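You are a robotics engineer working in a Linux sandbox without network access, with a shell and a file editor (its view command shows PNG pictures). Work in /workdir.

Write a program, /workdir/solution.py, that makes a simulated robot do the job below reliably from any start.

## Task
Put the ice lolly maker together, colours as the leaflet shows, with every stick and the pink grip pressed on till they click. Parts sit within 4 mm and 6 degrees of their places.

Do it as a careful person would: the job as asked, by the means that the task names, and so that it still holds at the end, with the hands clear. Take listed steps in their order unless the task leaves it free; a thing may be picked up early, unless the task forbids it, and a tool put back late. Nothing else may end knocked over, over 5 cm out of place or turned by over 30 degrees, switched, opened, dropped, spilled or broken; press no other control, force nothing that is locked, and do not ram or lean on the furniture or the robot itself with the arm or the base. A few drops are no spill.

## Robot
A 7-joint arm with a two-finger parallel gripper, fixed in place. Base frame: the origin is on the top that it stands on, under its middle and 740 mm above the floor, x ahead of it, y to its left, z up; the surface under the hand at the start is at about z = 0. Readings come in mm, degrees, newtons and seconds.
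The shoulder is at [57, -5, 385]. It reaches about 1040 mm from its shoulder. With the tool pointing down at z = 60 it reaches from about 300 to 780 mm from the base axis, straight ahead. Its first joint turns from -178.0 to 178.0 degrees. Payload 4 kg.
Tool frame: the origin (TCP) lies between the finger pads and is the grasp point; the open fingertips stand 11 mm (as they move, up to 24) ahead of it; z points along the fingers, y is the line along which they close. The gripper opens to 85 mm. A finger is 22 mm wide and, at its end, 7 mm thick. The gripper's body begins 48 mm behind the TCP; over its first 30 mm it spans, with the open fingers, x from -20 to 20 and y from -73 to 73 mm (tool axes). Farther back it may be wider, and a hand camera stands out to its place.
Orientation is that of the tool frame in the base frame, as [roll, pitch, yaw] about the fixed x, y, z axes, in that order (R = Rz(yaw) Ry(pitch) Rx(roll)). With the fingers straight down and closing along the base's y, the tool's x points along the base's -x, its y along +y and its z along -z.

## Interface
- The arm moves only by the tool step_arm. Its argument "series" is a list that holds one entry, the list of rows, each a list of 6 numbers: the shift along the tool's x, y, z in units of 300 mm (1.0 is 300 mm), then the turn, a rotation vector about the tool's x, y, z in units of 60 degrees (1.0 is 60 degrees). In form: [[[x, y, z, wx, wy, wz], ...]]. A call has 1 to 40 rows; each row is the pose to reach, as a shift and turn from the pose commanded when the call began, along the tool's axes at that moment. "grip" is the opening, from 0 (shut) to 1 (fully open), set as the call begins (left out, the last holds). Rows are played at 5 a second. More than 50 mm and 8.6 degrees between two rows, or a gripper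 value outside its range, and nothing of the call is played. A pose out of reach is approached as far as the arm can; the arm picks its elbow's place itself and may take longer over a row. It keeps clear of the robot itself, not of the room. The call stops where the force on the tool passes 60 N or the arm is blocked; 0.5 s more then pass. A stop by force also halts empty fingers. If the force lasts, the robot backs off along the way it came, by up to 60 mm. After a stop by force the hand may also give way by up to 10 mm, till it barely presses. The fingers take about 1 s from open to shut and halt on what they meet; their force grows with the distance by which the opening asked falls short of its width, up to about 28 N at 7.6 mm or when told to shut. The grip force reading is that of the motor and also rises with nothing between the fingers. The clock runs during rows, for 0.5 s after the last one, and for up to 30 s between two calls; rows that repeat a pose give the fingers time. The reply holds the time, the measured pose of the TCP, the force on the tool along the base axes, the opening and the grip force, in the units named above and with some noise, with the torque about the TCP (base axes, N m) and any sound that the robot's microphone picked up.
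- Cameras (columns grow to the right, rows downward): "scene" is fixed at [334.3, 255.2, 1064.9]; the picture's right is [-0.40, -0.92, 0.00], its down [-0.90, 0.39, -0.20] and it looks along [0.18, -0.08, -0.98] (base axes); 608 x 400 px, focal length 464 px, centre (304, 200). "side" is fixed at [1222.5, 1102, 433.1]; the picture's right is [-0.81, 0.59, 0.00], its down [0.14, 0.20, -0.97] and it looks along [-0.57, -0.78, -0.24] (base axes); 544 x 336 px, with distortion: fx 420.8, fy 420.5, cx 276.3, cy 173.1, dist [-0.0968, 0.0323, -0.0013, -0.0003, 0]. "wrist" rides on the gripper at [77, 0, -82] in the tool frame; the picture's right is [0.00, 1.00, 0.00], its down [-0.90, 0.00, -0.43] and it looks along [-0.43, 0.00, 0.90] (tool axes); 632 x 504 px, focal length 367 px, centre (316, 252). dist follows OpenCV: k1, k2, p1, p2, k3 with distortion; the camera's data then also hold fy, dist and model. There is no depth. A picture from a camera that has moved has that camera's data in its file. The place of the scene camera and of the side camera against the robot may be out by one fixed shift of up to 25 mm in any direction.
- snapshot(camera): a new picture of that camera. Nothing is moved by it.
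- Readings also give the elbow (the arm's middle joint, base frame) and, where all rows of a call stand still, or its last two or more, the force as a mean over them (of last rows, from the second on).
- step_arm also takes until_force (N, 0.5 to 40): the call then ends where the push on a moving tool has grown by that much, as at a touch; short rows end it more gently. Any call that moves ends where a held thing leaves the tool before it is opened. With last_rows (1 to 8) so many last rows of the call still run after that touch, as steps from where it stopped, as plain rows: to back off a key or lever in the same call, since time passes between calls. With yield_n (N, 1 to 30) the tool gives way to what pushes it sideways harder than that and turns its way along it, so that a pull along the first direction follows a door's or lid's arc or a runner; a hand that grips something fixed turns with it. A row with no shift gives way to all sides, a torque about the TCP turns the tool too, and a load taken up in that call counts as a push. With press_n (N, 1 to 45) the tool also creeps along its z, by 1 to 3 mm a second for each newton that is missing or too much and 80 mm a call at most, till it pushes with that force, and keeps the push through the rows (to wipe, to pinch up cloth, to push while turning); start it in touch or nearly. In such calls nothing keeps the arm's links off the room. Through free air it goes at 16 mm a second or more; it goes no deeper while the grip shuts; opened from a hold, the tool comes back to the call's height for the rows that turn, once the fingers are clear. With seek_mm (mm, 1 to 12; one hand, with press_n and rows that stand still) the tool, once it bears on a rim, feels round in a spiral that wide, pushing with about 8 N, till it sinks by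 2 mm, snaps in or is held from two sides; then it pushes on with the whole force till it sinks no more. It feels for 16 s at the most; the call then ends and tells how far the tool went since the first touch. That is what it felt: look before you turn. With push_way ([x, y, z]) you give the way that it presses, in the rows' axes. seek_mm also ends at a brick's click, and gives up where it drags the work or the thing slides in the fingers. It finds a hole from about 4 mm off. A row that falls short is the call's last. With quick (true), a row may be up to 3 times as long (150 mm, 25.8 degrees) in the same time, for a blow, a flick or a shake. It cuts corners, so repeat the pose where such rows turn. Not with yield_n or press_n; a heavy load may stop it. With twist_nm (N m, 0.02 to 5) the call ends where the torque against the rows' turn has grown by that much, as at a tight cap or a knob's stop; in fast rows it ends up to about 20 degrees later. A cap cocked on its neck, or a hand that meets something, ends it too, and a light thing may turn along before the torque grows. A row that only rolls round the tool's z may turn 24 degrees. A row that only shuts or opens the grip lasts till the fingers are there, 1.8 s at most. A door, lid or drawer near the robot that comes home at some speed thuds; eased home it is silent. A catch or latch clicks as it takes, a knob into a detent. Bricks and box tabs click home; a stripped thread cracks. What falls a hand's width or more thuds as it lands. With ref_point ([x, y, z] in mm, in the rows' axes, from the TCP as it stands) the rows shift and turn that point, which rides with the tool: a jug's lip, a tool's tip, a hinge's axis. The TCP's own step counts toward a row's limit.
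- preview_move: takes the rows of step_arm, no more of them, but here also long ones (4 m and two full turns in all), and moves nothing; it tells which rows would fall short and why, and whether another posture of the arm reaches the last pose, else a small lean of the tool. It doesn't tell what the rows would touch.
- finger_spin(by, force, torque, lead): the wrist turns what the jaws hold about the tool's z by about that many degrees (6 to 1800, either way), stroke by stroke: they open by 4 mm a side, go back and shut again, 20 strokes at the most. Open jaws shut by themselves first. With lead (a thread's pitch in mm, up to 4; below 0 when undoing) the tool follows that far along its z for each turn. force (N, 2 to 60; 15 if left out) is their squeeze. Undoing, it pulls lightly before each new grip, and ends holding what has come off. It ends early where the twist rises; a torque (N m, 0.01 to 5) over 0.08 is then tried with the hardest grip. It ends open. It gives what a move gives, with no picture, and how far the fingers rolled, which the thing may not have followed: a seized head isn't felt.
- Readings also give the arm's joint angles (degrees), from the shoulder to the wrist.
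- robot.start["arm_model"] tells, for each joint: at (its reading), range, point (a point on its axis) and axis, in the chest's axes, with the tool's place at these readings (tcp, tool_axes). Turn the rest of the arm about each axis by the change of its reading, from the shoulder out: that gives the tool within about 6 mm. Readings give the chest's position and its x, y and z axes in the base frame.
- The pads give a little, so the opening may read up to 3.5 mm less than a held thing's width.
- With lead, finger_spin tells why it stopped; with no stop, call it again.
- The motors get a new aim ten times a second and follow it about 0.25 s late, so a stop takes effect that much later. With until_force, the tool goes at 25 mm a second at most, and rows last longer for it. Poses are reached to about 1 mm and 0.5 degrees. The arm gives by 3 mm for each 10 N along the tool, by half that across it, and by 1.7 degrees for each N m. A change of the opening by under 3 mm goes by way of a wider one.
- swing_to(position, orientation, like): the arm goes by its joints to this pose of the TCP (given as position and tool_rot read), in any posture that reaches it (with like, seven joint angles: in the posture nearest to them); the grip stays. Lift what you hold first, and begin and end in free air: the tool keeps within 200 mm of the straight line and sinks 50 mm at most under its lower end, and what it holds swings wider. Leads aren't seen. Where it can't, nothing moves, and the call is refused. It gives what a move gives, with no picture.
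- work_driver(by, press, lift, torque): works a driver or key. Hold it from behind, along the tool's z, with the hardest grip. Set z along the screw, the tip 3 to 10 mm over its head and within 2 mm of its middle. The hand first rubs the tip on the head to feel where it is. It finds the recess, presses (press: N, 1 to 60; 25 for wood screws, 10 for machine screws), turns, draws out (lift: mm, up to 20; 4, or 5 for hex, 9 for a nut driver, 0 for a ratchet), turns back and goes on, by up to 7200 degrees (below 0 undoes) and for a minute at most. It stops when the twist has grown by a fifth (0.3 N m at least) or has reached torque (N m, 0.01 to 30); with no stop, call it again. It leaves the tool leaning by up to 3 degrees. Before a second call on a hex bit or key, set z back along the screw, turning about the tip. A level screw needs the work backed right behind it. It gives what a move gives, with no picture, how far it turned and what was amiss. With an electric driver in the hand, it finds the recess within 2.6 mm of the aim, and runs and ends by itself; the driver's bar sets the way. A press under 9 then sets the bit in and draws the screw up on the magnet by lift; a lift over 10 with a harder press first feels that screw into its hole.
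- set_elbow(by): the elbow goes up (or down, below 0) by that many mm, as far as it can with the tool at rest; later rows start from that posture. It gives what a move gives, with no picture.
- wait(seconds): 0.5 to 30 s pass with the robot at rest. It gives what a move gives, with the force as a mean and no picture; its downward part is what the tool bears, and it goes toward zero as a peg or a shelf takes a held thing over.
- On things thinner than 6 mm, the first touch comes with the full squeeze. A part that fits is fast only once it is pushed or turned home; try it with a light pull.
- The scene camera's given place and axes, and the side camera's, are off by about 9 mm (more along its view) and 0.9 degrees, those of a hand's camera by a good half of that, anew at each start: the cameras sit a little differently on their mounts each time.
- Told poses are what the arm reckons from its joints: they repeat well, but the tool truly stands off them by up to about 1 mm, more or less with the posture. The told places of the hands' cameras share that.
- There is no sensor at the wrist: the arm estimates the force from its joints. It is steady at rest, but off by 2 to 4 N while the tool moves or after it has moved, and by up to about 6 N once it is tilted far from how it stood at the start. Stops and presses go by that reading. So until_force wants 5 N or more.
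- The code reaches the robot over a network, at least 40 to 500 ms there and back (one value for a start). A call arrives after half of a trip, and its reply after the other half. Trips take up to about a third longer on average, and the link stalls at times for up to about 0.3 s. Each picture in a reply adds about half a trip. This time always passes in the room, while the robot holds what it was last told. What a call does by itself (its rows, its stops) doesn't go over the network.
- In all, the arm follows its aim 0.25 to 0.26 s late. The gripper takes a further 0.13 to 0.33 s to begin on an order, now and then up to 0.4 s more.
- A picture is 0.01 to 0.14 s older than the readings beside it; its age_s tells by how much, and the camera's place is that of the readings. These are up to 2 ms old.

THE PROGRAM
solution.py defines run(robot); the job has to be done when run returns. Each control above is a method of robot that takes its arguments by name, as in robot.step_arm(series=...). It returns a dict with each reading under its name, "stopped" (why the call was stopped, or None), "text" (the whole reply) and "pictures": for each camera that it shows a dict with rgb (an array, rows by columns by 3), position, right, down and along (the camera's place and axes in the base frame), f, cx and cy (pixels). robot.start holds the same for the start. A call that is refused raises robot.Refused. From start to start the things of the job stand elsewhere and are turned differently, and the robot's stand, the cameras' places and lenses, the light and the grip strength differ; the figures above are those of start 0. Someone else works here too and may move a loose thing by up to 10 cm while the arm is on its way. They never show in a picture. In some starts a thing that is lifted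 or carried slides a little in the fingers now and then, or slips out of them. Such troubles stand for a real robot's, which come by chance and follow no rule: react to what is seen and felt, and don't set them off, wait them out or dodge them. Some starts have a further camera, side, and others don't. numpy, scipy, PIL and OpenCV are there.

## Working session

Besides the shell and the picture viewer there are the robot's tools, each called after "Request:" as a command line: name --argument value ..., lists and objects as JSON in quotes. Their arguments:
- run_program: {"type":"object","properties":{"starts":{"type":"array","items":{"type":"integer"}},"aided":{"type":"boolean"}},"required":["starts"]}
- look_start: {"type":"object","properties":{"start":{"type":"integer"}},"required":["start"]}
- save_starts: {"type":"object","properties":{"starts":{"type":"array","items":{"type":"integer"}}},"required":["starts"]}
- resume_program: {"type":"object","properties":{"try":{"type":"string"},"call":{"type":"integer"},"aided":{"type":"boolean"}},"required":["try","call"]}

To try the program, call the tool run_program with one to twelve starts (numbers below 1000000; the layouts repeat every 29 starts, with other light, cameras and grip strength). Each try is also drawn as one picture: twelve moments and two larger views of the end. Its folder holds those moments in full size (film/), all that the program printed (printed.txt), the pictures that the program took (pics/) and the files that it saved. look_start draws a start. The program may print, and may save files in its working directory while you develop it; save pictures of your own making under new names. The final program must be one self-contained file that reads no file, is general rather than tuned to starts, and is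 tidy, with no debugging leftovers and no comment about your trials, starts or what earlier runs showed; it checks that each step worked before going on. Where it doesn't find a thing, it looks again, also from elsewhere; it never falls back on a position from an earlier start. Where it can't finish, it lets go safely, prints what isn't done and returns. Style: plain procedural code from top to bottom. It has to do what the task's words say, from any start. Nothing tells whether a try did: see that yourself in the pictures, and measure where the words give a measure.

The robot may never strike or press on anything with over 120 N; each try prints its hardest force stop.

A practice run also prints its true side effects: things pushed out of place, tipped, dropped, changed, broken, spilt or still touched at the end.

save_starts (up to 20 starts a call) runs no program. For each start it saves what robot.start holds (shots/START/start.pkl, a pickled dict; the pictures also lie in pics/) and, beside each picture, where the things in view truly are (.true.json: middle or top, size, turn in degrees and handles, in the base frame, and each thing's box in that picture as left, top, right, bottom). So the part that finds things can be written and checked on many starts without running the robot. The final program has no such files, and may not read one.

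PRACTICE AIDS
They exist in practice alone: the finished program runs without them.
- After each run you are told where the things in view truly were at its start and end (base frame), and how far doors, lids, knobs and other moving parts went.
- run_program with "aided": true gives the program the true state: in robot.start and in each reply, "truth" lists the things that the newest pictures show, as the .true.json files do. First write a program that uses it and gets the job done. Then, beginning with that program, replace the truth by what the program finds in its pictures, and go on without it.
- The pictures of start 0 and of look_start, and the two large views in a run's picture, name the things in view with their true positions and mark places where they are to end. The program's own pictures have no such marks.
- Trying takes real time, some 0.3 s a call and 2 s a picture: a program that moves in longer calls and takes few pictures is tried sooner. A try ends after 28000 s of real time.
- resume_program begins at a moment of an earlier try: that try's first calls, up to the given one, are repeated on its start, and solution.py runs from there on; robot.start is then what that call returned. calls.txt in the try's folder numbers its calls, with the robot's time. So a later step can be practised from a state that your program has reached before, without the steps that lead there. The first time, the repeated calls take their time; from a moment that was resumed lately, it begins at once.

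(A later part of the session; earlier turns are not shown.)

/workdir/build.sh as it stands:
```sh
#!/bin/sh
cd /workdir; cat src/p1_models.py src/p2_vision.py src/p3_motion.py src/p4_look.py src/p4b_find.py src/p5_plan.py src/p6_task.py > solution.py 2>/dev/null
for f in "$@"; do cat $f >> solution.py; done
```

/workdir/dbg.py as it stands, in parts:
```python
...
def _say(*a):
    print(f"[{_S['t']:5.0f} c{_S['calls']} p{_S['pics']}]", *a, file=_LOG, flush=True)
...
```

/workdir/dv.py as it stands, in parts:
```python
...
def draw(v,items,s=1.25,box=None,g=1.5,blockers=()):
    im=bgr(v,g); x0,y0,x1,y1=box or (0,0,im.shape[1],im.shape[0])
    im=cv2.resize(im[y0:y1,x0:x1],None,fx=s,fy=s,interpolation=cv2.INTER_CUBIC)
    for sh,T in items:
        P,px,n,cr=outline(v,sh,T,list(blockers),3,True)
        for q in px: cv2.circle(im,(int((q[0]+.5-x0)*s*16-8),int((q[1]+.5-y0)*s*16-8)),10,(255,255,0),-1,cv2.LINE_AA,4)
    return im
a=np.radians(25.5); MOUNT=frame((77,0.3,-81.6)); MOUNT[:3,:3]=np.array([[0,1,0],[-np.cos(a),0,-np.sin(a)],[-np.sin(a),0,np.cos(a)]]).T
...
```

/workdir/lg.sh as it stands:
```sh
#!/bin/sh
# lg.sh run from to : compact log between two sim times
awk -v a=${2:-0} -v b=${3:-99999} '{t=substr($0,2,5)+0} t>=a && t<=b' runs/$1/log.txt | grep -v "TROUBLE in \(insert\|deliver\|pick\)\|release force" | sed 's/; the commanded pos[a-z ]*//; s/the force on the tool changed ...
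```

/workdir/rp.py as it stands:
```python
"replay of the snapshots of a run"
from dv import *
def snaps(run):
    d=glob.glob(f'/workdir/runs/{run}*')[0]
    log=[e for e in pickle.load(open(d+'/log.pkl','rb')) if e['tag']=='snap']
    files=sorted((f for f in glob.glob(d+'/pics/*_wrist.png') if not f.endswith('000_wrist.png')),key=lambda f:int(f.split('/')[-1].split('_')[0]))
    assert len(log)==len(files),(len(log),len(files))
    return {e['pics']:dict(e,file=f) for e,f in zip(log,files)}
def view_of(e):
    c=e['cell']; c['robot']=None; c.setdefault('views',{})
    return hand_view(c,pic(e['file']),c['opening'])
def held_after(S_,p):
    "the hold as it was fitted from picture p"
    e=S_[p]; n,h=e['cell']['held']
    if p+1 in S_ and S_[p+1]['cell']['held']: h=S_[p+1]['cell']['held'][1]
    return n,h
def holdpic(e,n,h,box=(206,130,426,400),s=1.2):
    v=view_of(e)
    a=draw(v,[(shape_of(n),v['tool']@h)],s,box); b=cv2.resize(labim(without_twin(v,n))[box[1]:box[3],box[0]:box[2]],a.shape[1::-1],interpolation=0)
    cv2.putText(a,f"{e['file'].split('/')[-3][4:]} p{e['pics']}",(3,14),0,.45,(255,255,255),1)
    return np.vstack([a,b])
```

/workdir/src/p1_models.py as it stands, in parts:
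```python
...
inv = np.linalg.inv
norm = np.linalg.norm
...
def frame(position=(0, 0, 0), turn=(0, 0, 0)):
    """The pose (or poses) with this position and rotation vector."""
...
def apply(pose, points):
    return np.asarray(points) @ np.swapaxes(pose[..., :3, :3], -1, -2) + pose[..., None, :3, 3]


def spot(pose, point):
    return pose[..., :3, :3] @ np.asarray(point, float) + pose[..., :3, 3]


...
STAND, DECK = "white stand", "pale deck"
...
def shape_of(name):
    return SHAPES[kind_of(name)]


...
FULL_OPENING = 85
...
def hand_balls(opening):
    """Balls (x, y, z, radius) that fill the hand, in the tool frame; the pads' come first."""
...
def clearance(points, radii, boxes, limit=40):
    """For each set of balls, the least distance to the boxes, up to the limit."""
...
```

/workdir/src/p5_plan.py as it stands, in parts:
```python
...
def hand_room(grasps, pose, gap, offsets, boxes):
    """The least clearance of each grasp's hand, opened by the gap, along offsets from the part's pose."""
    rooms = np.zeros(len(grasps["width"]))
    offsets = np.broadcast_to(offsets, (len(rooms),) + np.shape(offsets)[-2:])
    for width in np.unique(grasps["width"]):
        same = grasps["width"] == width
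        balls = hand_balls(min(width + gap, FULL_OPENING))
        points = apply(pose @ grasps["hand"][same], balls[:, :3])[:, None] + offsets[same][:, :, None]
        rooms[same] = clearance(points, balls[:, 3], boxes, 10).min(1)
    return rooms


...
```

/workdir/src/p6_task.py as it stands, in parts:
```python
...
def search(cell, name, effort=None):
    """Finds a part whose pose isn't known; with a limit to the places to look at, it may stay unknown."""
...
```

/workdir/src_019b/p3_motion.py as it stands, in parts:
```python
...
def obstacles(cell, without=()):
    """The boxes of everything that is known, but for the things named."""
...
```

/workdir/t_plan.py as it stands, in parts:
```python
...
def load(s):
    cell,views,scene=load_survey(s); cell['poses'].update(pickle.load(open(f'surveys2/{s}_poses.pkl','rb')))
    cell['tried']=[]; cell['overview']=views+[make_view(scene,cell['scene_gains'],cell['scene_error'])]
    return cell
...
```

```bash
cd /workdir && python - <<'EOF'
p='src/p5_plan.py'; s=open(p).read()
old=s[s.index('        same = grasps["width"] == width\n'):s.index('    return rooms')]
s=s.replace(old,'''        balls, every = hand_balls(min(width + gap, FULL_OPENING)), np.flatnonzero(grasps["width"] == width)
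        for some in np.array_split(every, 1 + len(every) // 400):
            points = apply(pose @ grasps["hand"][some], balls[:, :3])[:, None] + offsets[some][:, :, None]
            rooms[some] = clearance(points, balls[:, 3], boxes, 10).min(1)
''')
open(p,'w').write(s)
EOF
cat > fake.py <<'EOF'


# ---- development only: leaves two parts unpressed, and puts the belief of the board's place off once
_F = set()
_pd = press_down
def press_down(cell, hand):
    name = cell['held'][0]
    if name in ('orange stick', 'blue stick', 'pink grip') and name not in _F:
        _F.add(name); _say(' FAKE no press', name, cell['clicked']); return
    return _pd(cell, hand)
_ins = insert
def insert(cell, plan):
    if cell['held'][0] in ('blue mould', 'yellow stick') and ('r', cell['held'][0]) not in _F:
        _F.add(('r', cell['held'][0])); _say(' FAKE board off')
        change = cell['board'] @ frame((7, -6, 0), (0, 0, 1.0)) @ inv(cell['board'])
        cell['board'] = change @ cell['board']; cell['views'][DECK] = []
        for n in cell['poses']: cell['poses'][n] = change @ cell['poses'][n]
    return _ins(cell, plan)
EOF
./build.sh dbg.py drop.py fake.py
```

```text
(no output)
```

Request:
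run_program --starts '[61,76,79,83,36,41]' --aided true

```text
start 61: the program ran to its end; ended at 1340 s after 618 calls; force stops 0; side effects: none; picture: runs/021_start61/film.png
truly, at the start (base frame, mm): pale blue deck plate middle [779.0, 418.0, 33.0], turned -45.0 degrees; red lolly mould middle [531.0, 46.0, 60.0], turned 157.0 degrees; orange lolly mould middle [636.0, 396.0, 60.0], turned -45.0 degrees; yellow lolly mould middle [564.0, 402.0, 60.0], turned 37.0 degrees; green lolly mould middle [693.0, 339.0, 60.0], turned -45.0 degrees; blue lolly mould middle [750.0, 283.0, 60.0], turned -45.0 degrees; purple lolly mould middle [664.0, 196.0, 60.0], turned -168.0 degrees; red lolly stick middle [217.0, 16.0, 36.0], turned 70.0 degrees; orange lolly stick middle [302.0, -171.0, 38.0], turned -46.0 degrees; yellow lolly stick middle [568.0, 113.0, 36.0], turned -83.0 degrees; green lolly stick middle [303.0, 130.0, 36.0], turned 136.0 degrees; blue lolly stick middle [276.0, -40.0, 36.0], turned 115.0 degrees; purple lolly stick middle [410.0, 56.0, 74.0], turned -135.0 degrees; pink carrying grip middle [333.0, -90.0, 48.0], turned 52.0 degrees; white lolly stand middle [488.0, 226.0, 82.0], turned -135.0 degrees; walnut drying board middle [527.0, 187.0, 40.0], turned -135.0 degrees
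truly, at the end (base frame, mm): pale blue deck plate middle [488.0, 228.0, 105.0], turned 45.0 degrees; red lolly mould middle [566.0, 244.0, 68.0], turned -135.0 degrees; orange lolly mould middle [520.0, 198.0, 68.0], turned -135.0 degrees; yellow lolly mould middle [473.0, 151.0, 68.0], turned 45.0 degrees; green lolly mould middle [506.0, 305.0, 68.0], turned 45.0 degrees; blue lolly mould middle [459.0, 258.0, 68.0], turned 45.0 degrees; purple lolly mould middle [411.0, 212.0, 68.0], turned -135.0 degrees; red lolly stick middle [567.0, 245.0, 102.0], turned -135.0 degrees; orange lolly stick middle [520.0, 198.0, 102.0], turned 45.0 degrees; yellow lolly stick middle [473.0, 152.0, 102.0], turned -135.0 degrees; green lolly stick middle [506.0, 305.0, 102.0], turned 45.0 degrees; blue lolly stick middle [460.0, 259.0, 101.0], turned 45.0 degrees; purple lolly stick middle [411.0, 213.0, 102.0], turned -135.0 degrees; pink carrying grip middle [488.0, 227.0, 146.0], turned 45.0 degrees; white lolly stand middle [488.0, 227.0, 82.0], turned -135.0 degrees; walnut drying board middle [527.0, 187.0, 40.0], turned -135.0 degrees
orange mould: the orange mould has slipped out of the fingers
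blue mould: the blue mould has slipped out of the fingers
purple mould: the purple mould has slipped out of the fingers
red stick: the red stick has slipped out of the fingers
orange stick: the orange stick isn't where it was
orange stick: the orange stick has slipped out of the fingers
orange stick: there is no way to get at the orange stick
green stick: the green stick has slipped out of the fingers
blue stick: the blue stick has slipped out of the fingers
The lolly maker is put together.
t 1339.4 real 1759 cpu 162

start 76: the program ran to its end; ended at 1166 s after 566 calls; force stops 0; side effects: none; picture: runs/021_start76/film.png
truly, at the start (base frame, mm): pale blue deck plate middle [897.0, -105.0, 33.0], turned -90.0 degrees; red lolly mould middle [715.0, -20.0, 60.0], turned -90.0 degrees; orange lolly mould middle [780.0, -20.0, 60.0], turned -90.0 degrees; yellow lolly mould middle [662.0, -160.0, 60.0], turned 103.0 degrees; green lolly mould middle [780.0, -100.0, 60.0], turned -90.0 degrees; blue lolly mould middle [780.0, -180.0, 60.0], turned -90.0 degrees; purple lolly mould middle [715.0, -100.0, 60.0], turned -90.0 degrees; red lolly stick middle [481.0, -195.0, 36.0], turned -90.0 degrees; orange lolly stick middle [244.0, -229.0, 38.0], turned 3.0 degrees; yellow lolly stick middle [363.0, 28.0, 36.0], turned -89.0 degrees; green lolly stick middle [183.0, 206.0, 16.0], turned -153.0 degrees; blue lolly stick middle [572.0, -187.0, 36.0], turned 31.0 degrees; purple lolly stick middle [380.0, -100.0, 74.0], turned 180.0 degrees; pink carrying grip middle [176.0, -32.0, 48.0], turned -48.0 degrees; lolly leaflet middle [624.0, -394.0, 133.0], turned 173.0 degrees; walnut drying board middle [555.0, -90.0, 40.0], turned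 -180.0 degrees
truly, at the end (base frame, mm): pale blue deck plate middle [555.0, -35.0, 105.0], turned 0.0 degrees; red lolly mould middle [621.0, -78.0, 68.0], turned 0.0 degrees; orange lolly mould middle [555.0, -78.0, 68.0], turned -180.0 degrees; yellow lolly mould middle [489.0, -78.0, 68.0], turned 1.0 degrees; green lolly mould middle [621.0, 8.0, 68.0], turned 0.0 degrees; blue lolly mould middle [555.0, 8.0, 68.0], turned -180.0 degrees; purple lolly mould middle [489.0, 8.0, 68.0], turned 0.0 degrees; red lolly stick middle [622.0, -78.0, 102.0], turned 179.0 degrees; orange lolly stick middle [556.0, -78.0, 102.0], turned 180.0 degrees; yellow lolly stick middle [490.0, -78.0, 102.0], turned -180.0 degrees; green lolly stick middle [622.0, 8.0, 102.0], turned 180.0 degrees; blue lolly stick middle [556.0, 8.0, 101.0], turned 1.0 degrees; purple lolly stick middle [489.0, 8.0, 101.0], turned -180.0 degrees; pink carrying grip middle [555.0, -35.0, 146.0], turned -180.0 degrees; white lolly stand middle [555.0, -35.0, 82.0], turned 180.0 degrees; walnut drying board middle [555.0, -90.0, 40.0], turned 180.0 degrees
yellow mould: the yellow mould has slipped out of the fingers
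orange stick: the orange stick isn't where it was
orange stick: the orange stick has slipped out of the fingers
green stick: the green stick isn't where it was
green stick: the green stick has slipped out of the fingers
purple stick: the purple stick has slipped out of the fingers
The lolly maker is put together.
t 1166.3 real 1530 cpu 125

start 79: the program ran to its end; ended at 1254 s after 575 calls; force stops 0; side effects: none; picture: runs/021_start79/film.png
truly, at the start (base frame, mm): pale blue deck plate middle [760.0, 431.0, 33.0], turned -55.0 degrees; red lolly mould middle [626.0, 315.0, 60.0], turned -45.0 degrees; orange lolly mould middle [672.0, 360.0, 60.0], turned -45.0 degrees; yellow lolly mould middle [739.0, 201.0, 60.0], turned -45.0 degrees; green lolly mould middle [728.0, 304.0, 60.0], turned -45.0 degrees; blue lolly mould middle [785.0, 247.0, 60.0], turned -45.0 degrees; purple lolly mould middle [668.0, 91.0, 60.0], turned -11.0 degrees; red lolly stick middle [273.0, -68.0, 36.0], turned 24.0 degrees; orange lolly stick middle [495.0, -28.0, 74.0], turned -135.0 degrees; yellow lolly stick middle [368.0, -189.0, 36.0], turned 0.0 degrees; green lolly stick middle [608.0, 33.0, 36.0], turned -14.0 degrees; blue lolly stick middle [336.0, 11.0, 74.0], turned -135.0 degrees; purple lolly stick middle [542.0, 31.0, 36.0], turned 129.0 degrees; pink carrying grip middle [325.0, -113.0, 48.0], turned -45.0 degrees; white lolly stand middle [523.0, 191.0, 82.0], turned -135.0 degrees; walnut drying board middle [562.0, 152.0, 40.0], turned -135.0 degrees
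truly, at the end (base frame, mm): pale blue deck plate middle [524.0, 189.0, 105.0], turned 45.0 degrees; red lolly mould middle [601.0, 205.0, 68.0], turned 44.0 degrees; orange lolly mould middle [554.0, 158.0, 68.0], turned -136.0 degrees; yellow lolly mould middle [507.0, 112.0, 68.0], turned -135.0 degrees; green lolly mould middle [541.0, 266.0, 68.0], turned -135.0 degrees; blue lolly mould middle [494.0, 219.0, 68.0], turned -135.0 degrees; purple lolly mould middle [447.0, 172.0, 68.0], turned 45.0 degrees; red lolly stick middle [602.0, 206.0, 102.0], turned 44.0 degrees; orange lolly stick middle [554.0, 158.0, 102.0], turned 44.0 degrees; yellow lolly stick middle [506.0, 111.0, 102.0], turned 46.0 degrees; green lolly stick middle [542.0, 267.0, 101.0], turned 45.0 degrees; blue lolly stick middle [495.0, 220.0, 101.0], turned -135.0 degrees; purple lolly stick middle [447.0, 173.0, 101.0], turned 44.0 degrees; pink carrying grip middle [523.0, 190.0, 146.0], turned 45.0 degrees; white lolly stand middle [523.0, 190.0, 82.0], turned -135.0 degrees; walnut drying board middle [562.0, 152.0, 40.0], turned -135.0 degrees
orange mould: the orange mould has slipped out of the fingers
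orange mould: the orange mould isn't where it was
yellow mould: the yellow mould has slipped out of the fingers
blue mould: the blue mould has slipped out of the fingers
yellow stick: the yellow stick has slipped out of the fingers
The lolly maker is put together.
t 1253.6 real 1601 cpu 132

start 83: the program ran to its end; ended at 1312 s after 561 calls; force stops 0; side effects: none; picture: runs/021_start83/film.png
truly, at the start (base frame, mm): pale blue deck plate middle [744.0, 313.0, 33.0], turned -45.0 degrees; red lolly mould middle [559.0, 326.0, 60.0], turned 40.0 degrees; orange lolly mould middle [601.0, 290.0, 60.0], turned -45.0 degrees; yellow lolly mould middle [489.0, -40.0, 60.0], turned -105.0 degrees; green lolly mould middle [607.0, 124.0, 60.0], turned 133.0 degrees; blue lolly mould middle [714.0, 177.0, 60.0], turned -45.0 degrees; purple lolly mould middle [579.0, 29.0, 60.0], turned -176.0 degrees; red lolly stick middle [254.0, -165.0, 36.0], turned 143.0 degrees; orange lolly stick middle [424.0, -99.0, 74.0], turned -135.0 degrees; yellow lolly stick middle [325.0, 0.0, 74.0], turned -135.0 degrees; green lolly stick middle [364.0, -159.0, 74.0], turned -135.0 degrees; blue lolly stick middle [207.0, -115.0, 36.0], turned -96.0 degrees; purple lolly stick middle [301.0, -218.0, 36.0], turned 77.0 degrees; pink carrying grip middle [228.0, -12.0, 48.0], turned 59.0 degrees; white lolly stand middle [453.0, 120.0, 82.0], turned -135.0 degrees; walnut drying board middle [491.0, 81.0, 40.0], turned -135.0 degrees
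truly, at the end (base frame, mm): pale blue deck plate middle [453.0, 122.0, 105.0], turned 45.0 degrees; red lolly mould middle [531.0, 138.0, 68.0], turned -135.0 degrees; orange lolly mould middle [484.0, 91.0, 68.0], turned 45.0 degrees; yellow lolly mould middle [436.0, 45.0, 68.0], turned 45.0 degrees; green lolly mould middle [469.0, 200.0, 68.0], turned 45.0 degrees; blue lolly mould middle [422.0, 153.0, 68.0], turned -135.0 degrees; purple lolly mould middle [375.0, 106.0, 68.0], turned 45.0 degrees; red lolly stick middle [532.0, 139.0, 102.0], turned -135.0 degrees; orange lolly stick middle [484.0, 91.0, 102.0], turned -135.0 degrees; yellow lolly stick middle [436.0, 46.0, 102.0], turned -135.0 degrees; green lolly stick middle [470.0, 200.0, 102.0], turned 45.0 degrees; blue lolly stick middle [422.0, 153.0, 101.0], turned 45.0 degrees; purple lolly stick middle [376.0, 106.0, 101.0], turned 45.0 degrees; pink carrying grip middle [453.0, 121.0, 146.0], turned -135.0 degrees; white lolly stand middle [453.0, 121.0, 82.0], turned -135.0 degrees; walnut drying board middle [491.0, 81.0, 40.0], turned -135.0 degrees
orange mould: the arm stopped on its way
orange mould: the orange mould has slipped out of the fingers
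orange mould: the orange mould isn't where it was
orange mould: the orange mould isn't where it was
yellow mould: the yellow mould has slipped out of the fingers
blue mould: the blue mould has slipped out of the fingers
blue mould: the blue mould isn't where it was
red stick: the red stick has slipped out of the fingers
blue stick: the blue stick has slipped out of the fingers
purple stick: the purple stick has slipped out of the fingers
The lolly maker is put together.
t 1311.2 real 1743 cpu 195

start 36: the program ran to its end; ended at 1518 s after 718 calls; force stops 0; side effects: il stand tipped; picture: runs/021_start36/film.png
truly, at the start (base frame, mm): pale blue deck plate middle [744.0, 312.0, 33.0], turned -45.0 degrees; red lolly mould middle [650.0, 70.0, 60.0], turned 81.0 degrees; orange lolly mould middle [523.0, 286.0, 60.0], turned 28.0 degrees; yellow lolly mould middle [668.0, 131.0, 60.0], turned -45.0 degrees; green lolly mould middle [658.0, 233.0, 60.0], turned -45.0 degrees; blue lolly mould middle [544.0, 58.0, 60.0], turned 34.0 degrees; purple lolly mould middle [612.0, 187.0, 60.0], turned -45.0 degrees; red lolly stick middle [315.0, -110.0, 74.0], turned -135.0 degrees; orange lolly stick middle [329.0, -222.0, 36.0], turned -120.0 degrees; yellow lolly stick middle [325.0, 0.0, 74.0], turned -135.0 degrees; green lolly stick middle [190.0, -106.0, 36.0], turned -123.0 degrees; blue lolly stick middle [265.0, -60.0, 74.0], turned -135.0 degrees; purple lolly stick middle [518.0, -23.0, 36.0], turned 100.0 degrees; pink carrying grip middle [220.0, -166.0, 48.0], turned 54.0 degrees; lolly leaflet middle [639.0, -161.0, 133.0], turned -135.0 degrees; walnut drying board middle [491.0, 81.0, 40.0], turned -135.0 degrees
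truly, at the end (base frame, mm): pale blue deck plate middle [546.0, -363.0, 69.0], turned -131.0 degrees; red lolly mould middle [514.0, -276.0, 15.0], turned -132.0 degrees; orange lolly mould middle [321.0, -320.0, 22.0], turned -128.0 degrees; yellow lolly mould middle [386.0, -303.0, 12.0], turned -24.0 degrees; green lolly mould middle [443.0, -383.0, 22.0], turned -176.0 degrees; blue lolly mould middle [361.0, -489.0, 22.0], turned 153.0 degrees; purple lolly mould middle [414.0, -474.0, 22.0], turned 157.0 degrees; red lolly stick middle [488.0, -253.0, 16.0], turned -130.0 degrees; orange lolly stick middle [300.0, -347.0, 25.0], turned 54.0 degrees; yellow lolly stick middle [372.0, -334.0, 14.0], turned 156.0 degrees; green lolly stick middle [409.0, -386.0, 26.0], turned -9.0 degrees; blue lolly stick middle [332.0, -472.0, 25.0], turned -30.0 degrees; purple lolly stick middle [384.0, -460.0, 26.0], turned 158.0 degrees; pink carrying grip middle [370.0, -416.0, 28.0], turned 0.0 degrees; white lolly stand middle [572.0, -387.0, 68.0], turned -133.0 degrees; lolly leaflet middle [694.0, -156.0, 133.0], turned -148.0 degrees
pale deck: the fingers met something on their way to the pale deck
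red mould: the red mould has slipped out of the fingers
orange mould: the orange mould has slipped out of the fingers
orange stick: the orange stick has slipped out of the fingers
pink grip: the pink grip doesn't go in
pink grip: the pink grip doesn't go in
pink grip: the pink grip isn't where it was
Stopped: the pale deck is nowhere to be seen.
Not in place: pale deck, pink grip
t 1517.9 real 2212 cpu 226

start 41: the program ran to its end; ended at 1540 s after 722 calls; force stops 0; side effects: none; picture: runs/021_start41/film.png
truly, at the start (base frame, mm): pale blue deck plate middle [779.0, 348.0, 33.0], turned -45.0 degrees; red lolly mould middle [590.0, 279.0, 60.0], turned -45.0 degrees; orange lolly mould middle [636.0, 325.0, 60.0], turned -45.0 degrees; yellow lolly mould middle [628.0, 119.0, 60.0], turned -101.0 degrees; green lolly mould middle [693.0, 269.0, 60.0], turned -45.0 degrees; blue lolly mould middle [750.0, 212.0, 60.0], turned -45.0 degrees; purple lolly mould middle [647.0, 223.0, 60.0], turned -45.0 degrees; red lolly stick middle [186.0, -116.0, 38.0], turned -45.0 degrees; orange lolly stick middle [574.0, 56.0, 36.0], turned -117.0 degrees; yellow lolly stick middle [539.0, -12.0, 36.0], turned 157.0 degrees; green lolly stick middle [365.0, -201.0, 36.0], turned 93.0 degrees; blue lolly stick middle [222.0, 212.0, 28.0], turned 134.0 degrees; purple lolly stick middle [410.0, -14.0, 74.0], turned -135.0 degrees; pink carrying grip middle [290.0, -112.0, 48.0], turned -21.0 degrees; lolly leaflet middle [783.0, -51.0, 133.0], turned -130.0 degrees; walnut drying board middle [527.0, 117.0, 40.0], turned -135.0 degrees
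truly, at the end (base frame, mm): pale blue deck plate middle [488.0, 155.0, 105.0], turned -135.0 degrees; red lolly mould middle [566.0, 171.0, 68.0], turned -134.0 degrees; orange lolly mould middle [520.0, 124.0, 68.0], turned -135.0 degrees; yellow lolly mould middle [472.0, 78.0, 68.0], turned 45.0 degrees; green lolly mould middle [506.0, 231.0, 68.0], turned 45.0 degrees; blue lolly mould middle [459.0, 185.0, 68.0], turned -135.0 degrees; purple lolly mould middle [412.0, 138.0, 68.0], turned 45.0 degrees; red lolly stick middle [566.0, 171.0, 102.0], turned -132.0 degrees; orange lolly stick middle [520.0, 125.0, 102.0], turned 45.0 degrees; yellow lolly stick middle [473.0, 78.0, 102.0], turned -135.0 degrees; green lolly stick middle [506.0, 232.0, 102.0], turned 45.0 degrees; blue lolly stick middle [459.0, 185.0, 101.0], turned -135.0 degrees; purple lolly stick middle [412.0, 139.0, 101.0], turned -135.0 degrees; pink carrying grip middle [488.0, 155.0, 146.0], turned 46.0 degrees; white lolly stand middle [488.0, 155.0, 82.0], turned -135.0 degrees; walnut drying board middle [527.0, 117.0, 40.0], turned -135.0 degrees
red mould: the hand stopped as it came down
red mould: the red mould has slipped out of the fingers
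red mould: the red mould isn't where it was
green mould: the green mould has slipped out of the fingers
blue mould: the blue mould has slipped out of the fingers
red stick: the red stick has slipped out of the fingers
red stick: the fingers met something on their way to the red stick
red stick: the fingers met something on their way to the red stick
red stick: the fingers met something on their way to the red stick
red stick: the fingers met something on their way to the red stick
red stick: the fingers met something on their way to the red stick
orange stick: the orange stick has slipped out of the fingers
blue stick: the blue stick has slipped out of the fingers
pink grip: the pink grip isn't where it was
The lolly maker is put together.
t 1540.2 real 2024 cpu 252
```

```bash
cd /workdir; grep -n "PICK pink" runs/021_start36/log.txt | head -2 | cut -c1-20; ./lg.sh 021_start36 1000 1518 | awk '/pink/{f=1} f' | head -60
```

```text
209:[  993 c480 p96]
233:[ 1084 c527 p103
[ 1007 c486 p97] follow pink grip True [1,0.2] 3 [197,5] err [-0.3,0.5,0.5] dtilt 0.1
[ 1019 c493 p98] hold pink grip op 22.0 merit 0.90 [0.2,0.3,-0.1,0.2,0.1,0.2] [52,28] err [0.3,1.3,0.7] dtilt 0.1
[ 1019 c493 p98] insert 0.1
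[ 1022 c495 p98] DROP pink grip [264,-27,132]
[ 1034 c502 p99] hold pink grip op 22.0 merit 0.61 [-1.3,-0.5,-0.7,0.2,-1,1.1] [27,50] err [-0.5,0.5,25.5] dtilt -2.0
[ 1034 c502 p99] follow pale deck True [0,0] 4 [15,41] err [0.8,0.4,0.2] dtilt 0.4
[ 1039 c504 p99] ! step_arm stopped in row 6: FORCE['heard: snap'] [-2.3,-1.3,0.3]
[ 1042 c506 p99] insert 0.2
[ 1045 c510 p100] hold pink grip op 22.0 merit 0.66 [-0.1,0.2,0.7,-1.1,3,-0.6] [25,46] err [-2,-1.3,24.7] dtilt 2.3
[ 1045 c510 p100] follow pale deck True [0,0] 4 [0,30] err [-0.2,-0.6,-10.8] dtilt -0.6
[ 1050 c512 p100] ! step_arm stopped in row 4: FORCE[] [-2.6,-1.4,-5.9]
[ 1053 c514 p100] set_down 0.9 tilt 0 [439,264,2]
[ 1064 c517 p100] ! swing_to None ['heard: pop'] [0.3,0.7,-1.6]
[ 1065 c519 p101] hold pink grip op 22.0 merit 0.47 [-3.7,-0.3,-0.4,1.1,-1.1,0.6] [11,50] err [-15.8,-0.7,1.1] dtilt -107.9
[ 1065 c519 p101] set_down 0.8 tilt 0 [439,264,2]
[ 1074 c521 p102] hold pink grip op 22.0 merit 0.50 [-0,-0.1,0.1,0.4,-0.3,1] [11,51] err [-12.6,-8.1,0.3] dtilt -108.3
[ 1080 c523 p102] ! step_arm stopped in row 3: FORCE[] [-0.3,-1.4,0]
[ 1084 c527 p103] rest pink grip tilt 3 [555.9,13.9] 1 err [-10,-7.7,1.6] dtilt -120.6
[ 1084 c527 p103] PICK pink grip tilt 3 w22.0 lean 8 skew 0 world 7 gap 18 cost 0.7 slide 0 
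[ 1093 c529 p103] ! swing_to None ['heard: thud'] [-1.9,-1.1,2.3]
[ 1094 c531 p104] follow pink grip False [0,0] 1 [0,110] err [11,-5.7,19.6] dtilt -176.6
[ 1096 c532 p104] SEARCH pink grip
[ 1124 c543 p109] examine pink grip True err [0.3,1.1,0.6] dtilt -0.3
[ 1124 c543 p109] found pink grip tilt 180 [447,254,23] off [-12,6] err [0.3,1.1,0.6] dtilt -0.3
[ 1124 c543 p109] DRAG pink grip tilt 180 lean 0 cost -9.6 [-62,-52,0]
[ 1143 c548 p110] follow pink grip True [0,0] 4 [0,27] err [-0.7,1.1,0.6] dtilt -0.3
[ 1146 c550 p110] ! step_arm stopped in row 8: FORCE[] [-0.8,1.1,1.9]
[ 1148 c551 p110] dragged [0,0,0]
[ 1148 c551 p110] SEARCH pink grip
[ 1155 c556 p112] examine pink grip True err [-0.4,0.1,0.3] dtilt -0.3
[ 1155 c556 p112] found pink grip tilt 180 [448,257,22] off [1,-2] err [-0.4,0.1,0.3] dtilt -0.3
[ 1155 c556 p112] PICK pink grip tilt 180 w40.0 lean 128 skew 0 world 52 gap 18 cost 9.7 slide 0 STAGE
[ 1168 c560 p113] follow pink grip True [0,0] 3 [202,12] err [-0.4,0.1,0.3] dtilt -0.3
[ 1180 c567 p114] hold pink grip op 40.0 merit 0.91 [-0.8,0.3,-0.5,-0.1,-0.8,-0.3] [110,41] err [-0.1,0.6,0.5] dtilt -1.1
[ 1180 c567 p114] set_down 5.1 tilt 90 [-152,-253,13]
[ 1195 c572 p115] hold pink grip op 40.0 merit 0.85 [-0.3,-0.1,0.4,-0.1,-2.3,0.2] [153,23] err [0.1,-0.3,0.6] dtilt 0.2
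[ 1204 c579 p116] rest pink grip tilt 90 [314.6,90.9] 1 err [0,0.1,0.7] dtilt -0.1
[ 1215 c583 p118] examine pink grip True err [-0.1,0.6,0.5] dtilt -1.8
[ 1215 c583 p118] PICK pink grip tilt 88 w72.0 lean 48 skew 0 world 40 gap 18 cost 3.7 slide 0 
[ 1228 c587 p119] follow pink grip True [0,0] 4 [247,0] err [-0.1,0.6,0.5] dtilt -1.8
[ 1240 c594 p120] hold pink grip op 72.0 merit 0.95 [0,0.5,0.3,-0.5,-0,0.1] [205,2] err [-0.4,0.5,-0.4] dtilt -1.7
[ 1240 c594 p120] insert 0.3
[ 1250 c598 p121] hold pink grip op 72.0 merit 0.96 [-0,-0,0,-0,0,-0] [178,22] err [0.4,0.3,0.4] dtilt -1.7
[ 1250 c598 p121] follow pale deck False [0,0] 4 [0,205] err [-71.2,501.4,75.2] dtilt -144.6
[ 1250 c598 p121] RELOCATE
[ 1250 c598 p121] SEARCH pale deck
[ 1310 c630 p134] examine pale deck False 
[ 1338 c642 p139] examine pale deck False 
[ 1390 c660 p144] examine pale deck False 
[ 1427 c676 p150] examine pale deck False 
[ 1455 c691 p156] TROUBLE in travel no clear way for the arm
[ 1489 c703 p158] set_down 1.1 tilt 0 [439,264,2]
[ 1504 c708 p159] hold pink grip op 72.0 merit 0.92 [-1.6,-0.1,5.8,0.3,-6.9,0.1] [145,25] err [0.3,0.1,0.4] dtilt -3.0
[ 1504 c708 p159] set_down 0.9 tilt 0 [439,264,2]
[ 1508 c710 p160] hold pink grip op 72.0 merit 0.89 [0,0,-0,0,-0,-0] [166,14] err [-0.4,-0.1,-0.1] dtilt -2.9
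[ 1513 c713 p160] ! step_arm stopped in row 8: FORCE[] [-1.6,-1.1,1]
[ 1516 c717 p161] rest pink grip tilt 2 [554.4,42.4] 1 err [-0.2,1.4,1.1] dtilt 1.7
[ 1518 c718 p161] END real 2212 cpu 226
```

```bash
cd /workdir && python - <<'EOF'
import re,glob,numpy as np
rows=[]
for f in sorted(glob.glob('runs/019*/log.txt')+glob.glob('runs/02*/log.txt')):
    for l in open(f):
        m=re.search(r'p(\d+)\]\s+hold (\w+ (\w+)) op (\S+) merit (\S+) .*\] \[(\S+), (\S+)\] err \[(.*)\] dtilt (\S+)',l)
        if m:
            e=np.linalg.norm([float(x) for x in m[8].split(',')]); rows.append((float(m[5]),e,float(m[9]),m[3],f[5:16]+':p'+m[1],float(m[6]),float(m[7])))
print(len(rows),np.percentile([r[0] for r in rows],[1,5,10,50]))
for r in sorted(rows):
    if r[0]<0.76 or r[1]>3: print(r[0],round(r[1],1),*r[2:])
EOF
for r in runs/021*; do echo == $r; grep -A9 " DRAG" $r/log.txt | grep "DRAG\|dragged\|found\|follow.*False" | sed 's/\.0\([],]\)/\1/g; s/, /,/g; s/  */ /g; s/ err.*//; s/^\[[^]]*\]//' | tr '\n' '|' | sed 's/| DRAG/\nDRAG/g' | cut -c1-210; echo; done
```

```text
830 [0.6529 0.74   0.779  0.88  ]
0.47 15.9 -107.9 grip 021_start36:p101 11.0 50.0
0.5 15.0 -108.3 grip 021_start36:p102 11.0 51.0
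0.61 25.5 -2.0 grip 021_start36:p99 27.0 50.0
0.62 1.8 0.6 stick 020_start69:p66 23.0 16.0
0.63 1.5 0.1 stick 020_start69:p67 26.0 0.0
0.64 0.4 0.3 mould 020_start74:p35 79.0 80.0
0.64 1.3 -0.5 stick 019_start76:p46 39.0 0.0
0.64 1.4 0.1 stick 020_start74:p95 24.0 0.0
0.65 1.6 -0.3 stick 020_start64:p72 20.0 2.0
0.66 0.9 -0.0 stick 020_start74:p106 118.0 50.0
0.66 24.8 2.3 grip 021_start36:p100 25.0 46.0
0.68 1.0 -0.7 stick 021_start76:p43 39.0 0.0
0.68 1.2 -0.3 stick 019_start76:p45 39.0 0.0
0.68 1.7 0.4 stick 021_start83:p73 111.0 7.0
0.69 1.5 -1.5 stick 021_start61:p52 11.0 0.0
0.7 0.5 -0.2 stick 019_start71:p36 12.0 1.0
0.71 0.8 0.4 stick 021_start83:p99 146.0 34.0
0.71 0.9 -0.7 stick 019_start76:p64 26.0 2.0
0.71 1.1 0.5 mould 020_start74:p34 158.0 0.0
0.71 1.1 -1.8 stick 019_start71:p37 16.0 1.0
0.71 1.4 -0.5 mould 021_start83:p69 114.0 1.0
0.71 1.7 -0.5 stick 019_start76:p63 26.0 2.0
0.71 1.9 -1.5 stick 020_start74:p94 22.0 0.0
0.71 4.4 -0.6 stick 019_start80:p49 32.0 0.0
0.72 0.6 -0.8 stick 020_start74:p118 60.0 0.0
0.72 0.6 0.4 stick 019_start61:p68 113.0 19.0
0.72 0.6 0.5 stick 019_start83:p63 103.0 50.0
0.72 0.8 -0.8 stick 019_start61:p36 14.0 0.0
0.72 0.9 -1.2 stick 019_start61:p37 14.0 0.0
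0.72 1.0 -0.3 mould 019_start83:p32 112.0 1.0
0.72 1.2 0.4 mould 020_start74:p50 119.0 0.0
0.72 1.6 2.1 stick 020_start74:p107 125.0 48.0
0.72 2.3 -1.1 stick 019_start61:p54 36.0 1.0
0.72 2.6 0.0 stick 020_start64:p52 15.0 0.0
0.73 0.5 0.2 mould 019_start83:p17 80.0 75.0
0.73 0.8 0.2 mould 019_start74:p17 76.0 79.0
0.73 1.1 1.0 stick 019_start74:p62 132.0 60.0
0.73 1.5 -0.3 stick 020_start74:p67 50.0 0.0
0.73 2.1 0.2 stick 020_start64:p63 13.0 6.0
0.73 2.2 -0.2 mould 021_start79:p39 80.0 41.0
0.74 0.6 0.5 stick 021_start41:p132 181.0 4.0
0.74 0.6 0.8 stick 020_start74:p66 76.0 11.0
0.74 0.7 0.4 stick 020_start69:p102 84.0 21.0
0.74 0.8 0.4 mould 019_start62:p20 60.0 59.0
0.74 0.9 -0.1 stick 019_start74:p73 181.0 5.0
0.74 1.0 -1.9 stick 020_start71:p72 12.0 1.0
0.74 1.1 -0.1 stick 021_start76:p70 31.0 6.0
0.74 1.2 -1.0 stick 021_start41:p92 38.0 3.0
0.74 1.2 -0.4 mould 019_start74:p20 76.0 42.0
0.74 2.0 0.4 stick 020_start64:p93 46.0 9.0
0.74 7.7 -1.3 stick 019_start64:p87 51.0 28.0
0.75 0.5 0.4 stick 021_start61:p77 130.0 37.0
0.75 0.6 0.4 stick 021_start61:p78 117.0 33.0
0.75 1.0 0.6 stick 021_start83:p88 76.0 9.0
0.75 1.4 0.7 stick 019_start61:p49 85.0 1.0
0.75 1.4 -0.6 stick 021_start76:p69 30.0 6.0
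0.75 1.5 -0.3 mould 019_start79:p20 84.0 37.0
0.75 1.7 -0.5 stick 021_start36:p68 23.0 0.0
0.75 1.8 -0.5 mould 019_start83:p24 104.0 11.0
0.8 3.4 -1.1 stick 019_start80:p62 21.0 0.0
0.81 3.3 4.6 stick 019_start80:p66 75.0 1.0
0.88 3.6 -4.7 stick 019_start80:p67 73.0 1.0
== runs/021_start36
 DRAG orange stick tilt 102 lean 0 cost -9.6 [7,-40,0]| dragged [7,-40,1]| found orange stick tilt 103 [-156,-270,16] off [1,8]
DRAG green stick tilt 102 lean 0 cost -9.6 [21,-36,0]| dragged [20,-35,2]| found green stick tilt 102 [-157,-268,15] off [-5,5]
DRAG pink grip tilt 180 lean 0 cost -9.6 [-62,-52,0]| dragged [0,0,0]| found pink grip tilt 180 [448,257,22] off [1,-2]|

== runs/021_start41
 DRAG red mould tilt 83 lean 0 cost 0.8 [-62,52,0]| follow red mould False [0,0] 2 [116,26]| found red mould tilt 86 [-46,-71,109] off [0,-1]
DRAG red stick tilt 102 lean 25 cost -0.5 [-76,-28,0]| dragged [-76,-27,-0]| found red stick tilt 134 [423,5,31] off [25,9]
DRAG orange stick tilt 102 lean 0 cost -8.1 [76,28,0]| dragged [77,28,1]| found orange stick tilt 102 [300,194,14] off [-44,-7]|

== runs/021_start61
 DRAG red stick tilt 104 lean 0 cost -4.5 [-14,-80,0]| dragged [-14,-80,0]| found red stick tilt 102 [400,192,14] off [-7,23]
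DRAG green stick tilt 102 lean 0 cost -7.1 [14,80,0]| dragged [14,80,0]| found green stick tilt 102 [59,-240,15] off [0,-4]|

== runs/021_start76
 DRAG red stick tilt 102 lean 0 cost -9.6 [21,-36,0]| dragged [21,-35,1]| found red stick tilt 103 [14,-288,15] off [-7,26]
DRAG orange stick tilt 102 lean 0 cost -8.8 [62,52,0]| dragged [61,52,0]| found orange stick tilt 102 [51,-276,15] off [-10,-1]
DRAG yellow stick tilt 102 lean 0 cost -9.6 [21,-36,0]| dragged [20,-35,0]| found yellow stick tilt 102 [9,-269,14] off [-1,4]|

== runs/021_start79
 DRAG orange mould tilt 112 lean 25 cost 0.9 [-62,52,0]| dragged [-62,52,1]| found orange mould tilt 86 [-306,-138,33] off [19,1]
DRAG red stick tilt 101 lean 0 cost -9.5 [31,-26,0]| dragged [31,-26,-0]| found red stick tilt 102 [-49,-261,14] off [-4,-0]
DRAG yellow stick tilt 103 lean 0 cost -8.1 [62,-52,0]| dragged [44,-38,1]| found yellow stick tilt 103 [202,234,14] off [93,-55]|

== runs/021_start83
 DRAG orange mould tilt 173 lean 25 cost -6.1 [-14,-80,0]| follow orange mould False [0,0] 2 [52,101]| found orange mould tilt 0 [0,-13,83] off [-1,-3]
DRAG blue mould tilt 87 lean 0 cost -4.3 [-14,80,0]| follow blue mould False [0,0] 3 [131,0]| found blue mould tilt 85 [101,-71,109] off [0,-0]
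DRAG red stick tilt 102 lean 0 cost -8.9 [76,-28,0]| dragged [76,-27,1]| found red stick tilt 102 [416,200,14] off [-11,25]|
```

```bash
cd /workdir && for r in runs/021*; do echo == $r; grep -A7 "FAKE no press" $r/log.txt | grep "FAKE\|PRESS\|SEATED\|snap\|TROUBLE\|PICK" | sed 's/; the commanded pos[a-z ]*//; s/the force on the tool changed by as much as was asked/FORCE/; s/\.0\([],]\)/\1/g; s/, /,/g; s/  */ /g; s/^\[[^]]*\]//; s/ ! step_arm.*snap.*/snap/; s/ tilt.*//' | tr '\n' '|' | cut -c1-420; echo; grep -c RELOCATE $r/log.txt; done; ./lg.sh 021_start41 690 1000 | grep -v "examine\|SEARCH" | head -50
```

```text
== runs/021_start36
 FAKE no press orange stick False| PRESS orange stick [0.4,10.7,0.5]|snap| SEATED orange stick| PICK yellow stick| FAKE no press blue stick False| PRESS blue stick [1.2,10.9,0.4]|snap| SEATED blue stick| PICK purple stick|

3
== runs/021_start41
 FAKE no press orange stick False| PRESS orange stick [1.1,12,0.4]|snap| SEATED orange stick| PICK yellow stick| FAKE no press blue stick False| PRESS blue stick [1.1,11.4,1.2]|snap| SEATED blue stick| PICK purple stick| FAKE no press pink grip False| PRESS pink grip [0.5,1.8,1.2]|snap| SEATED pink grip|

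2
== runs/021_start61
 FAKE no press orange stick False| PRESS orange stick [1.1,10.8,0.5]|snap| SEATED orange stick| PICK yellow stick| FAKE no press blue stick False| PRESS blue stick [1,12.2,0.8]|snap| SEATED blue stick| PICK purple stick| FAKE no press pink grip False| PRESS pink grip [0.6,2.2,0.5]|snap| SEATED pink grip|

2
== runs/021_start76
 FAKE no press orange stick False| PRESS orange stick [0.6,11.9,1.5]|snap| SEATED orange stick| PICK yellow stick| FAKE no press blue stick False| PRESS blue stick [0.7,10.9,0.3]|snap| SEATED blue stick| PICK purple stick| FAKE no press pink grip False| PRESS pink grip [0.6,1.6,1.7]|snap| SEATED pink grip|

2
== runs/021_start79
 FAKE no press orange stick False| PRESS orange stick [1.2,12.1,0.9]|snap| SEATED orange stick| PICK yellow stick| FAKE no press blue stick False| PRESS blue stick [1.2,12.4,0.9]|snap| SEATED blue stick| PICK purple stick| FAKE no press pink grip False| PRESS pink grip [0.3,0.8,0.7]|snap| SEATED pink grip|

3
== runs/021_start83
 FAKE no press orange stick False| PRESS orange stick [0.8,10.1,0.3]|snap| SEATED orange stick| PICK yellow stick| FAKE no press blue stick False| PRESS blue stick [0.3,9.8,1.4]|snap| SEATED blue stick| PICK purple stick| FAKE no press pink grip False| PRESS pink grip [1.4,2.2,1.3]|snap| SEATED pink grip|

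2
[ 702 c326 p76] follow red stick True [0,0] 3 [263,4] err [0,-0.2,0.4] dtilt 0.3
[ 706 c328 p76] ! step_arm stopped in row 5: FORCE[] [-0.5,-0.3,0.5]
[ 719 c334 p78] found red stick tilt 133 [418,5,32] off [0,1] err [0.4,0.5,-0.1] dtilt 0.2
[ 719 c334 p78] PICK red stick tilt 133 w24.3 lean 80 skew 0 world 53 gap 18 cost 21.1 slide 0 
[ 737 c337 p79] follow red stick True [0.3,0.3] 3 [260,5] err [0.3,0.3,-0.4] dtilt 0.1
[ 741 c339 p79] ! step_arm stopped in row 5: FORCE[] [-0.6,-0.2,0.2]
[ 754 c345 p81] found red stick tilt 133 [417,5,33] off [1,1] err [0.9,-0.1,1] dtilt 0.4
[ 754 c345 p81] PICK red stick tilt 133 w52.0 lean 104 skew 0 world 29 gap 18 cost 15.6 slide 0 STAGE
[ 770 c348 p82] follow red stick True [1.4,0.1] 3 [247,10] err [0.5,-0.3,-0.3] dtilt 0.3
[ 782 c355 p83] hold red stick op 52.1 merit 0.90 [-0,-0,-0,-0,0,0] [216,12] err [-0.5,0.3,-0.1] dtilt 0.4
[ 782 c355 p83] set_down 13.3 tilt 102 [505,251,17]
[ 789 c357 p84] hold red stick op 52.1 merit 0.90 [-0.6,-0.2,1,0.5,0.8,-0.2] [200,5] err [-0.5,-0.6,-1.4] dtilt -0.4
[ 799 c364 p85] rest red stick tilt 102 [633.4,120.3] 1 err [0.7,0.2,0.1] dtilt 0.2
[ 802 c366 p86] PICK red stick tilt 101 w24.3 lean 48 skew 0 world 54 gap 18 cost 7.2 slide 0 
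[ 823 c373 p87] follow red stick True [0,0] 3 [246,17] err [0.6,0.2,-0.4] dtilt -0.6
[ 835 c380 p88] hold red stick op 25.1 merit 0.90 [0.1,0.1,1,-1,1.1,-0.7] [167,4] err [-0.7,-0.3,-0.7] dtilt 0.3
[ 835 c380 p88] insert 0.4
[ 845 c385 p89] hold red stick op 24.8 merit 0.94 [-0,-0,0,-0,0,-0] [173,5] err [-0.3,-0.2,0.2] dtilt -0.4
[ 845 c385 p89] follow pale deck True [0.2,0.3] 4 [224,10] err [-0,-0.7,-0.1] dtilt 0.1
[ 856 c388 p89] ! step_arm None ['heard: snap'] [-1.8,-2.3,19.9]
[ 860 c392 p90] rest red stick tilt 0 [1.7,2.7] 1 err [0.6,-0.8,1] dtilt 0.1
[ 860 c392 p90] SEATED red stick
[ 860 c392 p90] PICK orange stick tilt 103 w12.4 lean 120 skew 0 world 17 gap 18 cost 2.4 slide 0 STAGE
[ 877 c396 p91] follow orange stick True [0.2,1] 4 [194,20] err [-0.2,-0.4,0.1] dtilt 0.1
[ 889 c403 p92] hold orange stick op 11.9 merit 0.74 [-0.1,-0,0.5,-0.1,-1,-0] [38,3] err [-0.8,-0.9,0.1] dtilt -1.0
[ 889 c403 p92] set_down 0.0 tilt 102 [504,250,17]
[ 898 c408 p92] DROP orange stick [347,174,76]
[ 902 c411 p92] TROUBLE in set_down the orange stick has slipped out of the fingers
[ 913 c416 p94] found orange stick tilt 102 [338,185,14] off [-15,-2] err [-0.4,-0.1,-0] dtilt 0.4
[ 913 c416 p94] DRAG orange stick tilt 102 lean 0 cost -8.1 [76,28,0]
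[ 920 c419 p95] follow orange stick True [0.3,0.5] 3 [264,5] err [-0.2,-0,0.2] dtilt 0.2
[ 932 c424 p95] dragged [77,28,1]
[ 939 c428 p97] found orange stick tilt 102 [300,194,14] off [-44,-7] err [0.7,0.2,-0.1] dtilt -0.2
[ 939 c428 p97] PICK orange stick tilt 102 w24.3 lean 80 skew 0 world 22 gap 18 cost 3.5 slide 0 STAGE
[ 953 c433 p98] follow orange stick True [0.6,1.5] 3 [227,9] err [0.7,-0.1,0.5] dtilt 0.0
[ 965 c440 p99] hold orange stick op 24.1 merit 0.94 [-0.4,-0.3,0.4,-0.2,-0.3,0] [107,2] err [0.3,-0.6,-0.4] dtilt 0.5
[ 965 c440 p99] set_down 1.9 tilt 0 [175,-60,82]
[ 978 c445 p100] hold orange stick op 24.1 merit 0.96 [0,0,-0,0,-0,-0] [110,0] err [-0.6,-0.7,0.3] dtilt 0.1
[ 988 c452 p101] rest orange stick tilt 0 [184.3,0.6] 1 err [-0.4,-0.6,0.5] dtilt 0.1
[ 988 c452 p101] PICK orange stick tilt 0 w12.0 lean 8 skew 0 world 8 gap 18 cost 0.0 slide 0 
[ 1000 c456 p102] follow orange stick True [0.4,0.2] 2 [149,0] err [-0.1,-0.8,0.2] dtilt 0.2
```

```bash
cd /workdir && export OMP_NUM_THREADS=1 OPENBLAS_NUM_THREADS=1; ./build.sh; ./lg.sh 021_start41 540 706 | grep "PICK\|FORCE\|found" | cut -c1-130; grep -n "" runs/021_start41/calls.txt | sed -n '327,329p' | cut -c1-420; cat > a_tmp.py <<'EOF'
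from rp import *
S_=snaps('021_start41'); e=S_[76]; c=e['cell']; 
print(c['tool'].round(2), c['joints'], c['opening']); print(spot(inv(c['board']),c['tool'][:3,3]))
P=c['poses']['red stick']; print(P.round(2))
b=hand_balls(c['opening'])
log=pickle.load(open('runs/021_start41/log.pkl','rb'))
for d in (0,30,45,60):
    T=c['tool']@frame((0,0,d)); pts=apply(T,b[:,:3]); O=obstacles(c)
    r=np.array([[clearance(p[None],x,[o]) for o in O] for p,x in zip(pts,b[:,3])]); i,j=np.unravel_index(r.argmin(),r.shape); print(d,r.min().round(1),b[i],O[j][1],O[j][0][:3,3].round())
v=view_of(e); cv2.imwrite('v/a.png',draw(v,[(shape_of('red stick'),P)],1.2))
EOF
python a_tmp.py
```

```text
[ 552 c274 p63] found red stick tilt 102 [374,28,35] off [20,14] err [-0.4,-0.5,0.6] dtilt 0.3
[ 580 c286 p66] found red stick tilt 134 [423,5,31] off [25,9] err [-0.4,-0.6,-0.6] dtilt 0.7
[ 580 c286 p66] PICK red stick tilt 134 w24.3 lean 80 skew 0 world 54 gap 18 cost 12.1 slide 0 
[ 605 c292 p67] ! step_arm stopped in row 5: FORCE[] [-0.5,-0.1,-0.1]
[ 618 c299 p69] found red stick tilt 133 [421,5,33] off [1,2] err [0.9,0.1,0.7] dtilt 0.4
[ 618 c299 p69] PICK red stick tilt 133 w24.3 lean 80 skew 0 world 53 gap 18 cost 9.3 slide 0 STAGE
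[ 633 c304 p70] ! step_arm stopped in row 5: FORCE[] [-1.3,-0.7,1.3]
[ 646 c311 p72] found red stick tilt 133 [420,5,31] off [1,1] err [-0.5,-0.2,-0.8] dtilt 0.3
[ 646 c311 p72] PICK red stick tilt 133 w24.3 lean 80 skew 0 world 53 gap 18 cost 15.0 slide 0 
[ 671 c317 p73] ! step_arm stopped in row 5: FORCE[] [0,1.1,0.6]
[ 684 c323 p75] found red stick tilt 133 [419,5,32] off [1,1] err [0,-0.2,0.4] dtilt 0.3
[ 684 c323 p75] PICK red stick tilt 133 w24.3 lean 80 skew 0 world 53 gap 18 cost 18.1 slide 0 
[ 706 c328 p76] ! step_arm stopped in row 5: FORCE[] [-0.5,-0.3,0.5]
327:327 703.7 s step_arm
328:328 706.5 s step_arm
329:329 707.9 s step_arm
[[   0.33    0.84    0.43  215.  ]
 [   0.5    -0.54    0.68 -209.8 ]
 [   0.8    -0.01   -0.6   103.7 ]
 [   0.      0.      0.      1.  ]] [-103.2   63.3  -23.1  109.3  -12.    54.7  151.4] 42.9
[450.72  10.83 104.06]
[[   0.84   -0.37   -0.4   234.43]
 [  -0.55   -0.58   -0.61 -181.18]
 [  -0.01    0.73   -0.69   33.9 ]
 [   0.      0.      0.      1.  ]]
0 25.2 [   0.    0. -305.   65.] [610. 220. 150.] [ -317. -1007.   150.]
30 18.4 [-10.    22.45  21.44   1.  ] [20. 11.  3.] [ 236. -179.   36.]
45 14.9 [-10.    22.45  21.44   1.  ] [ 6.25  1.5  24.5 ] [ 247. -163.   55.]
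60 13.8 [ 7.3  25.2  18.74  3.75] [ 6.25  1.5  24.5 ] [ 247. -163.   55.]
```

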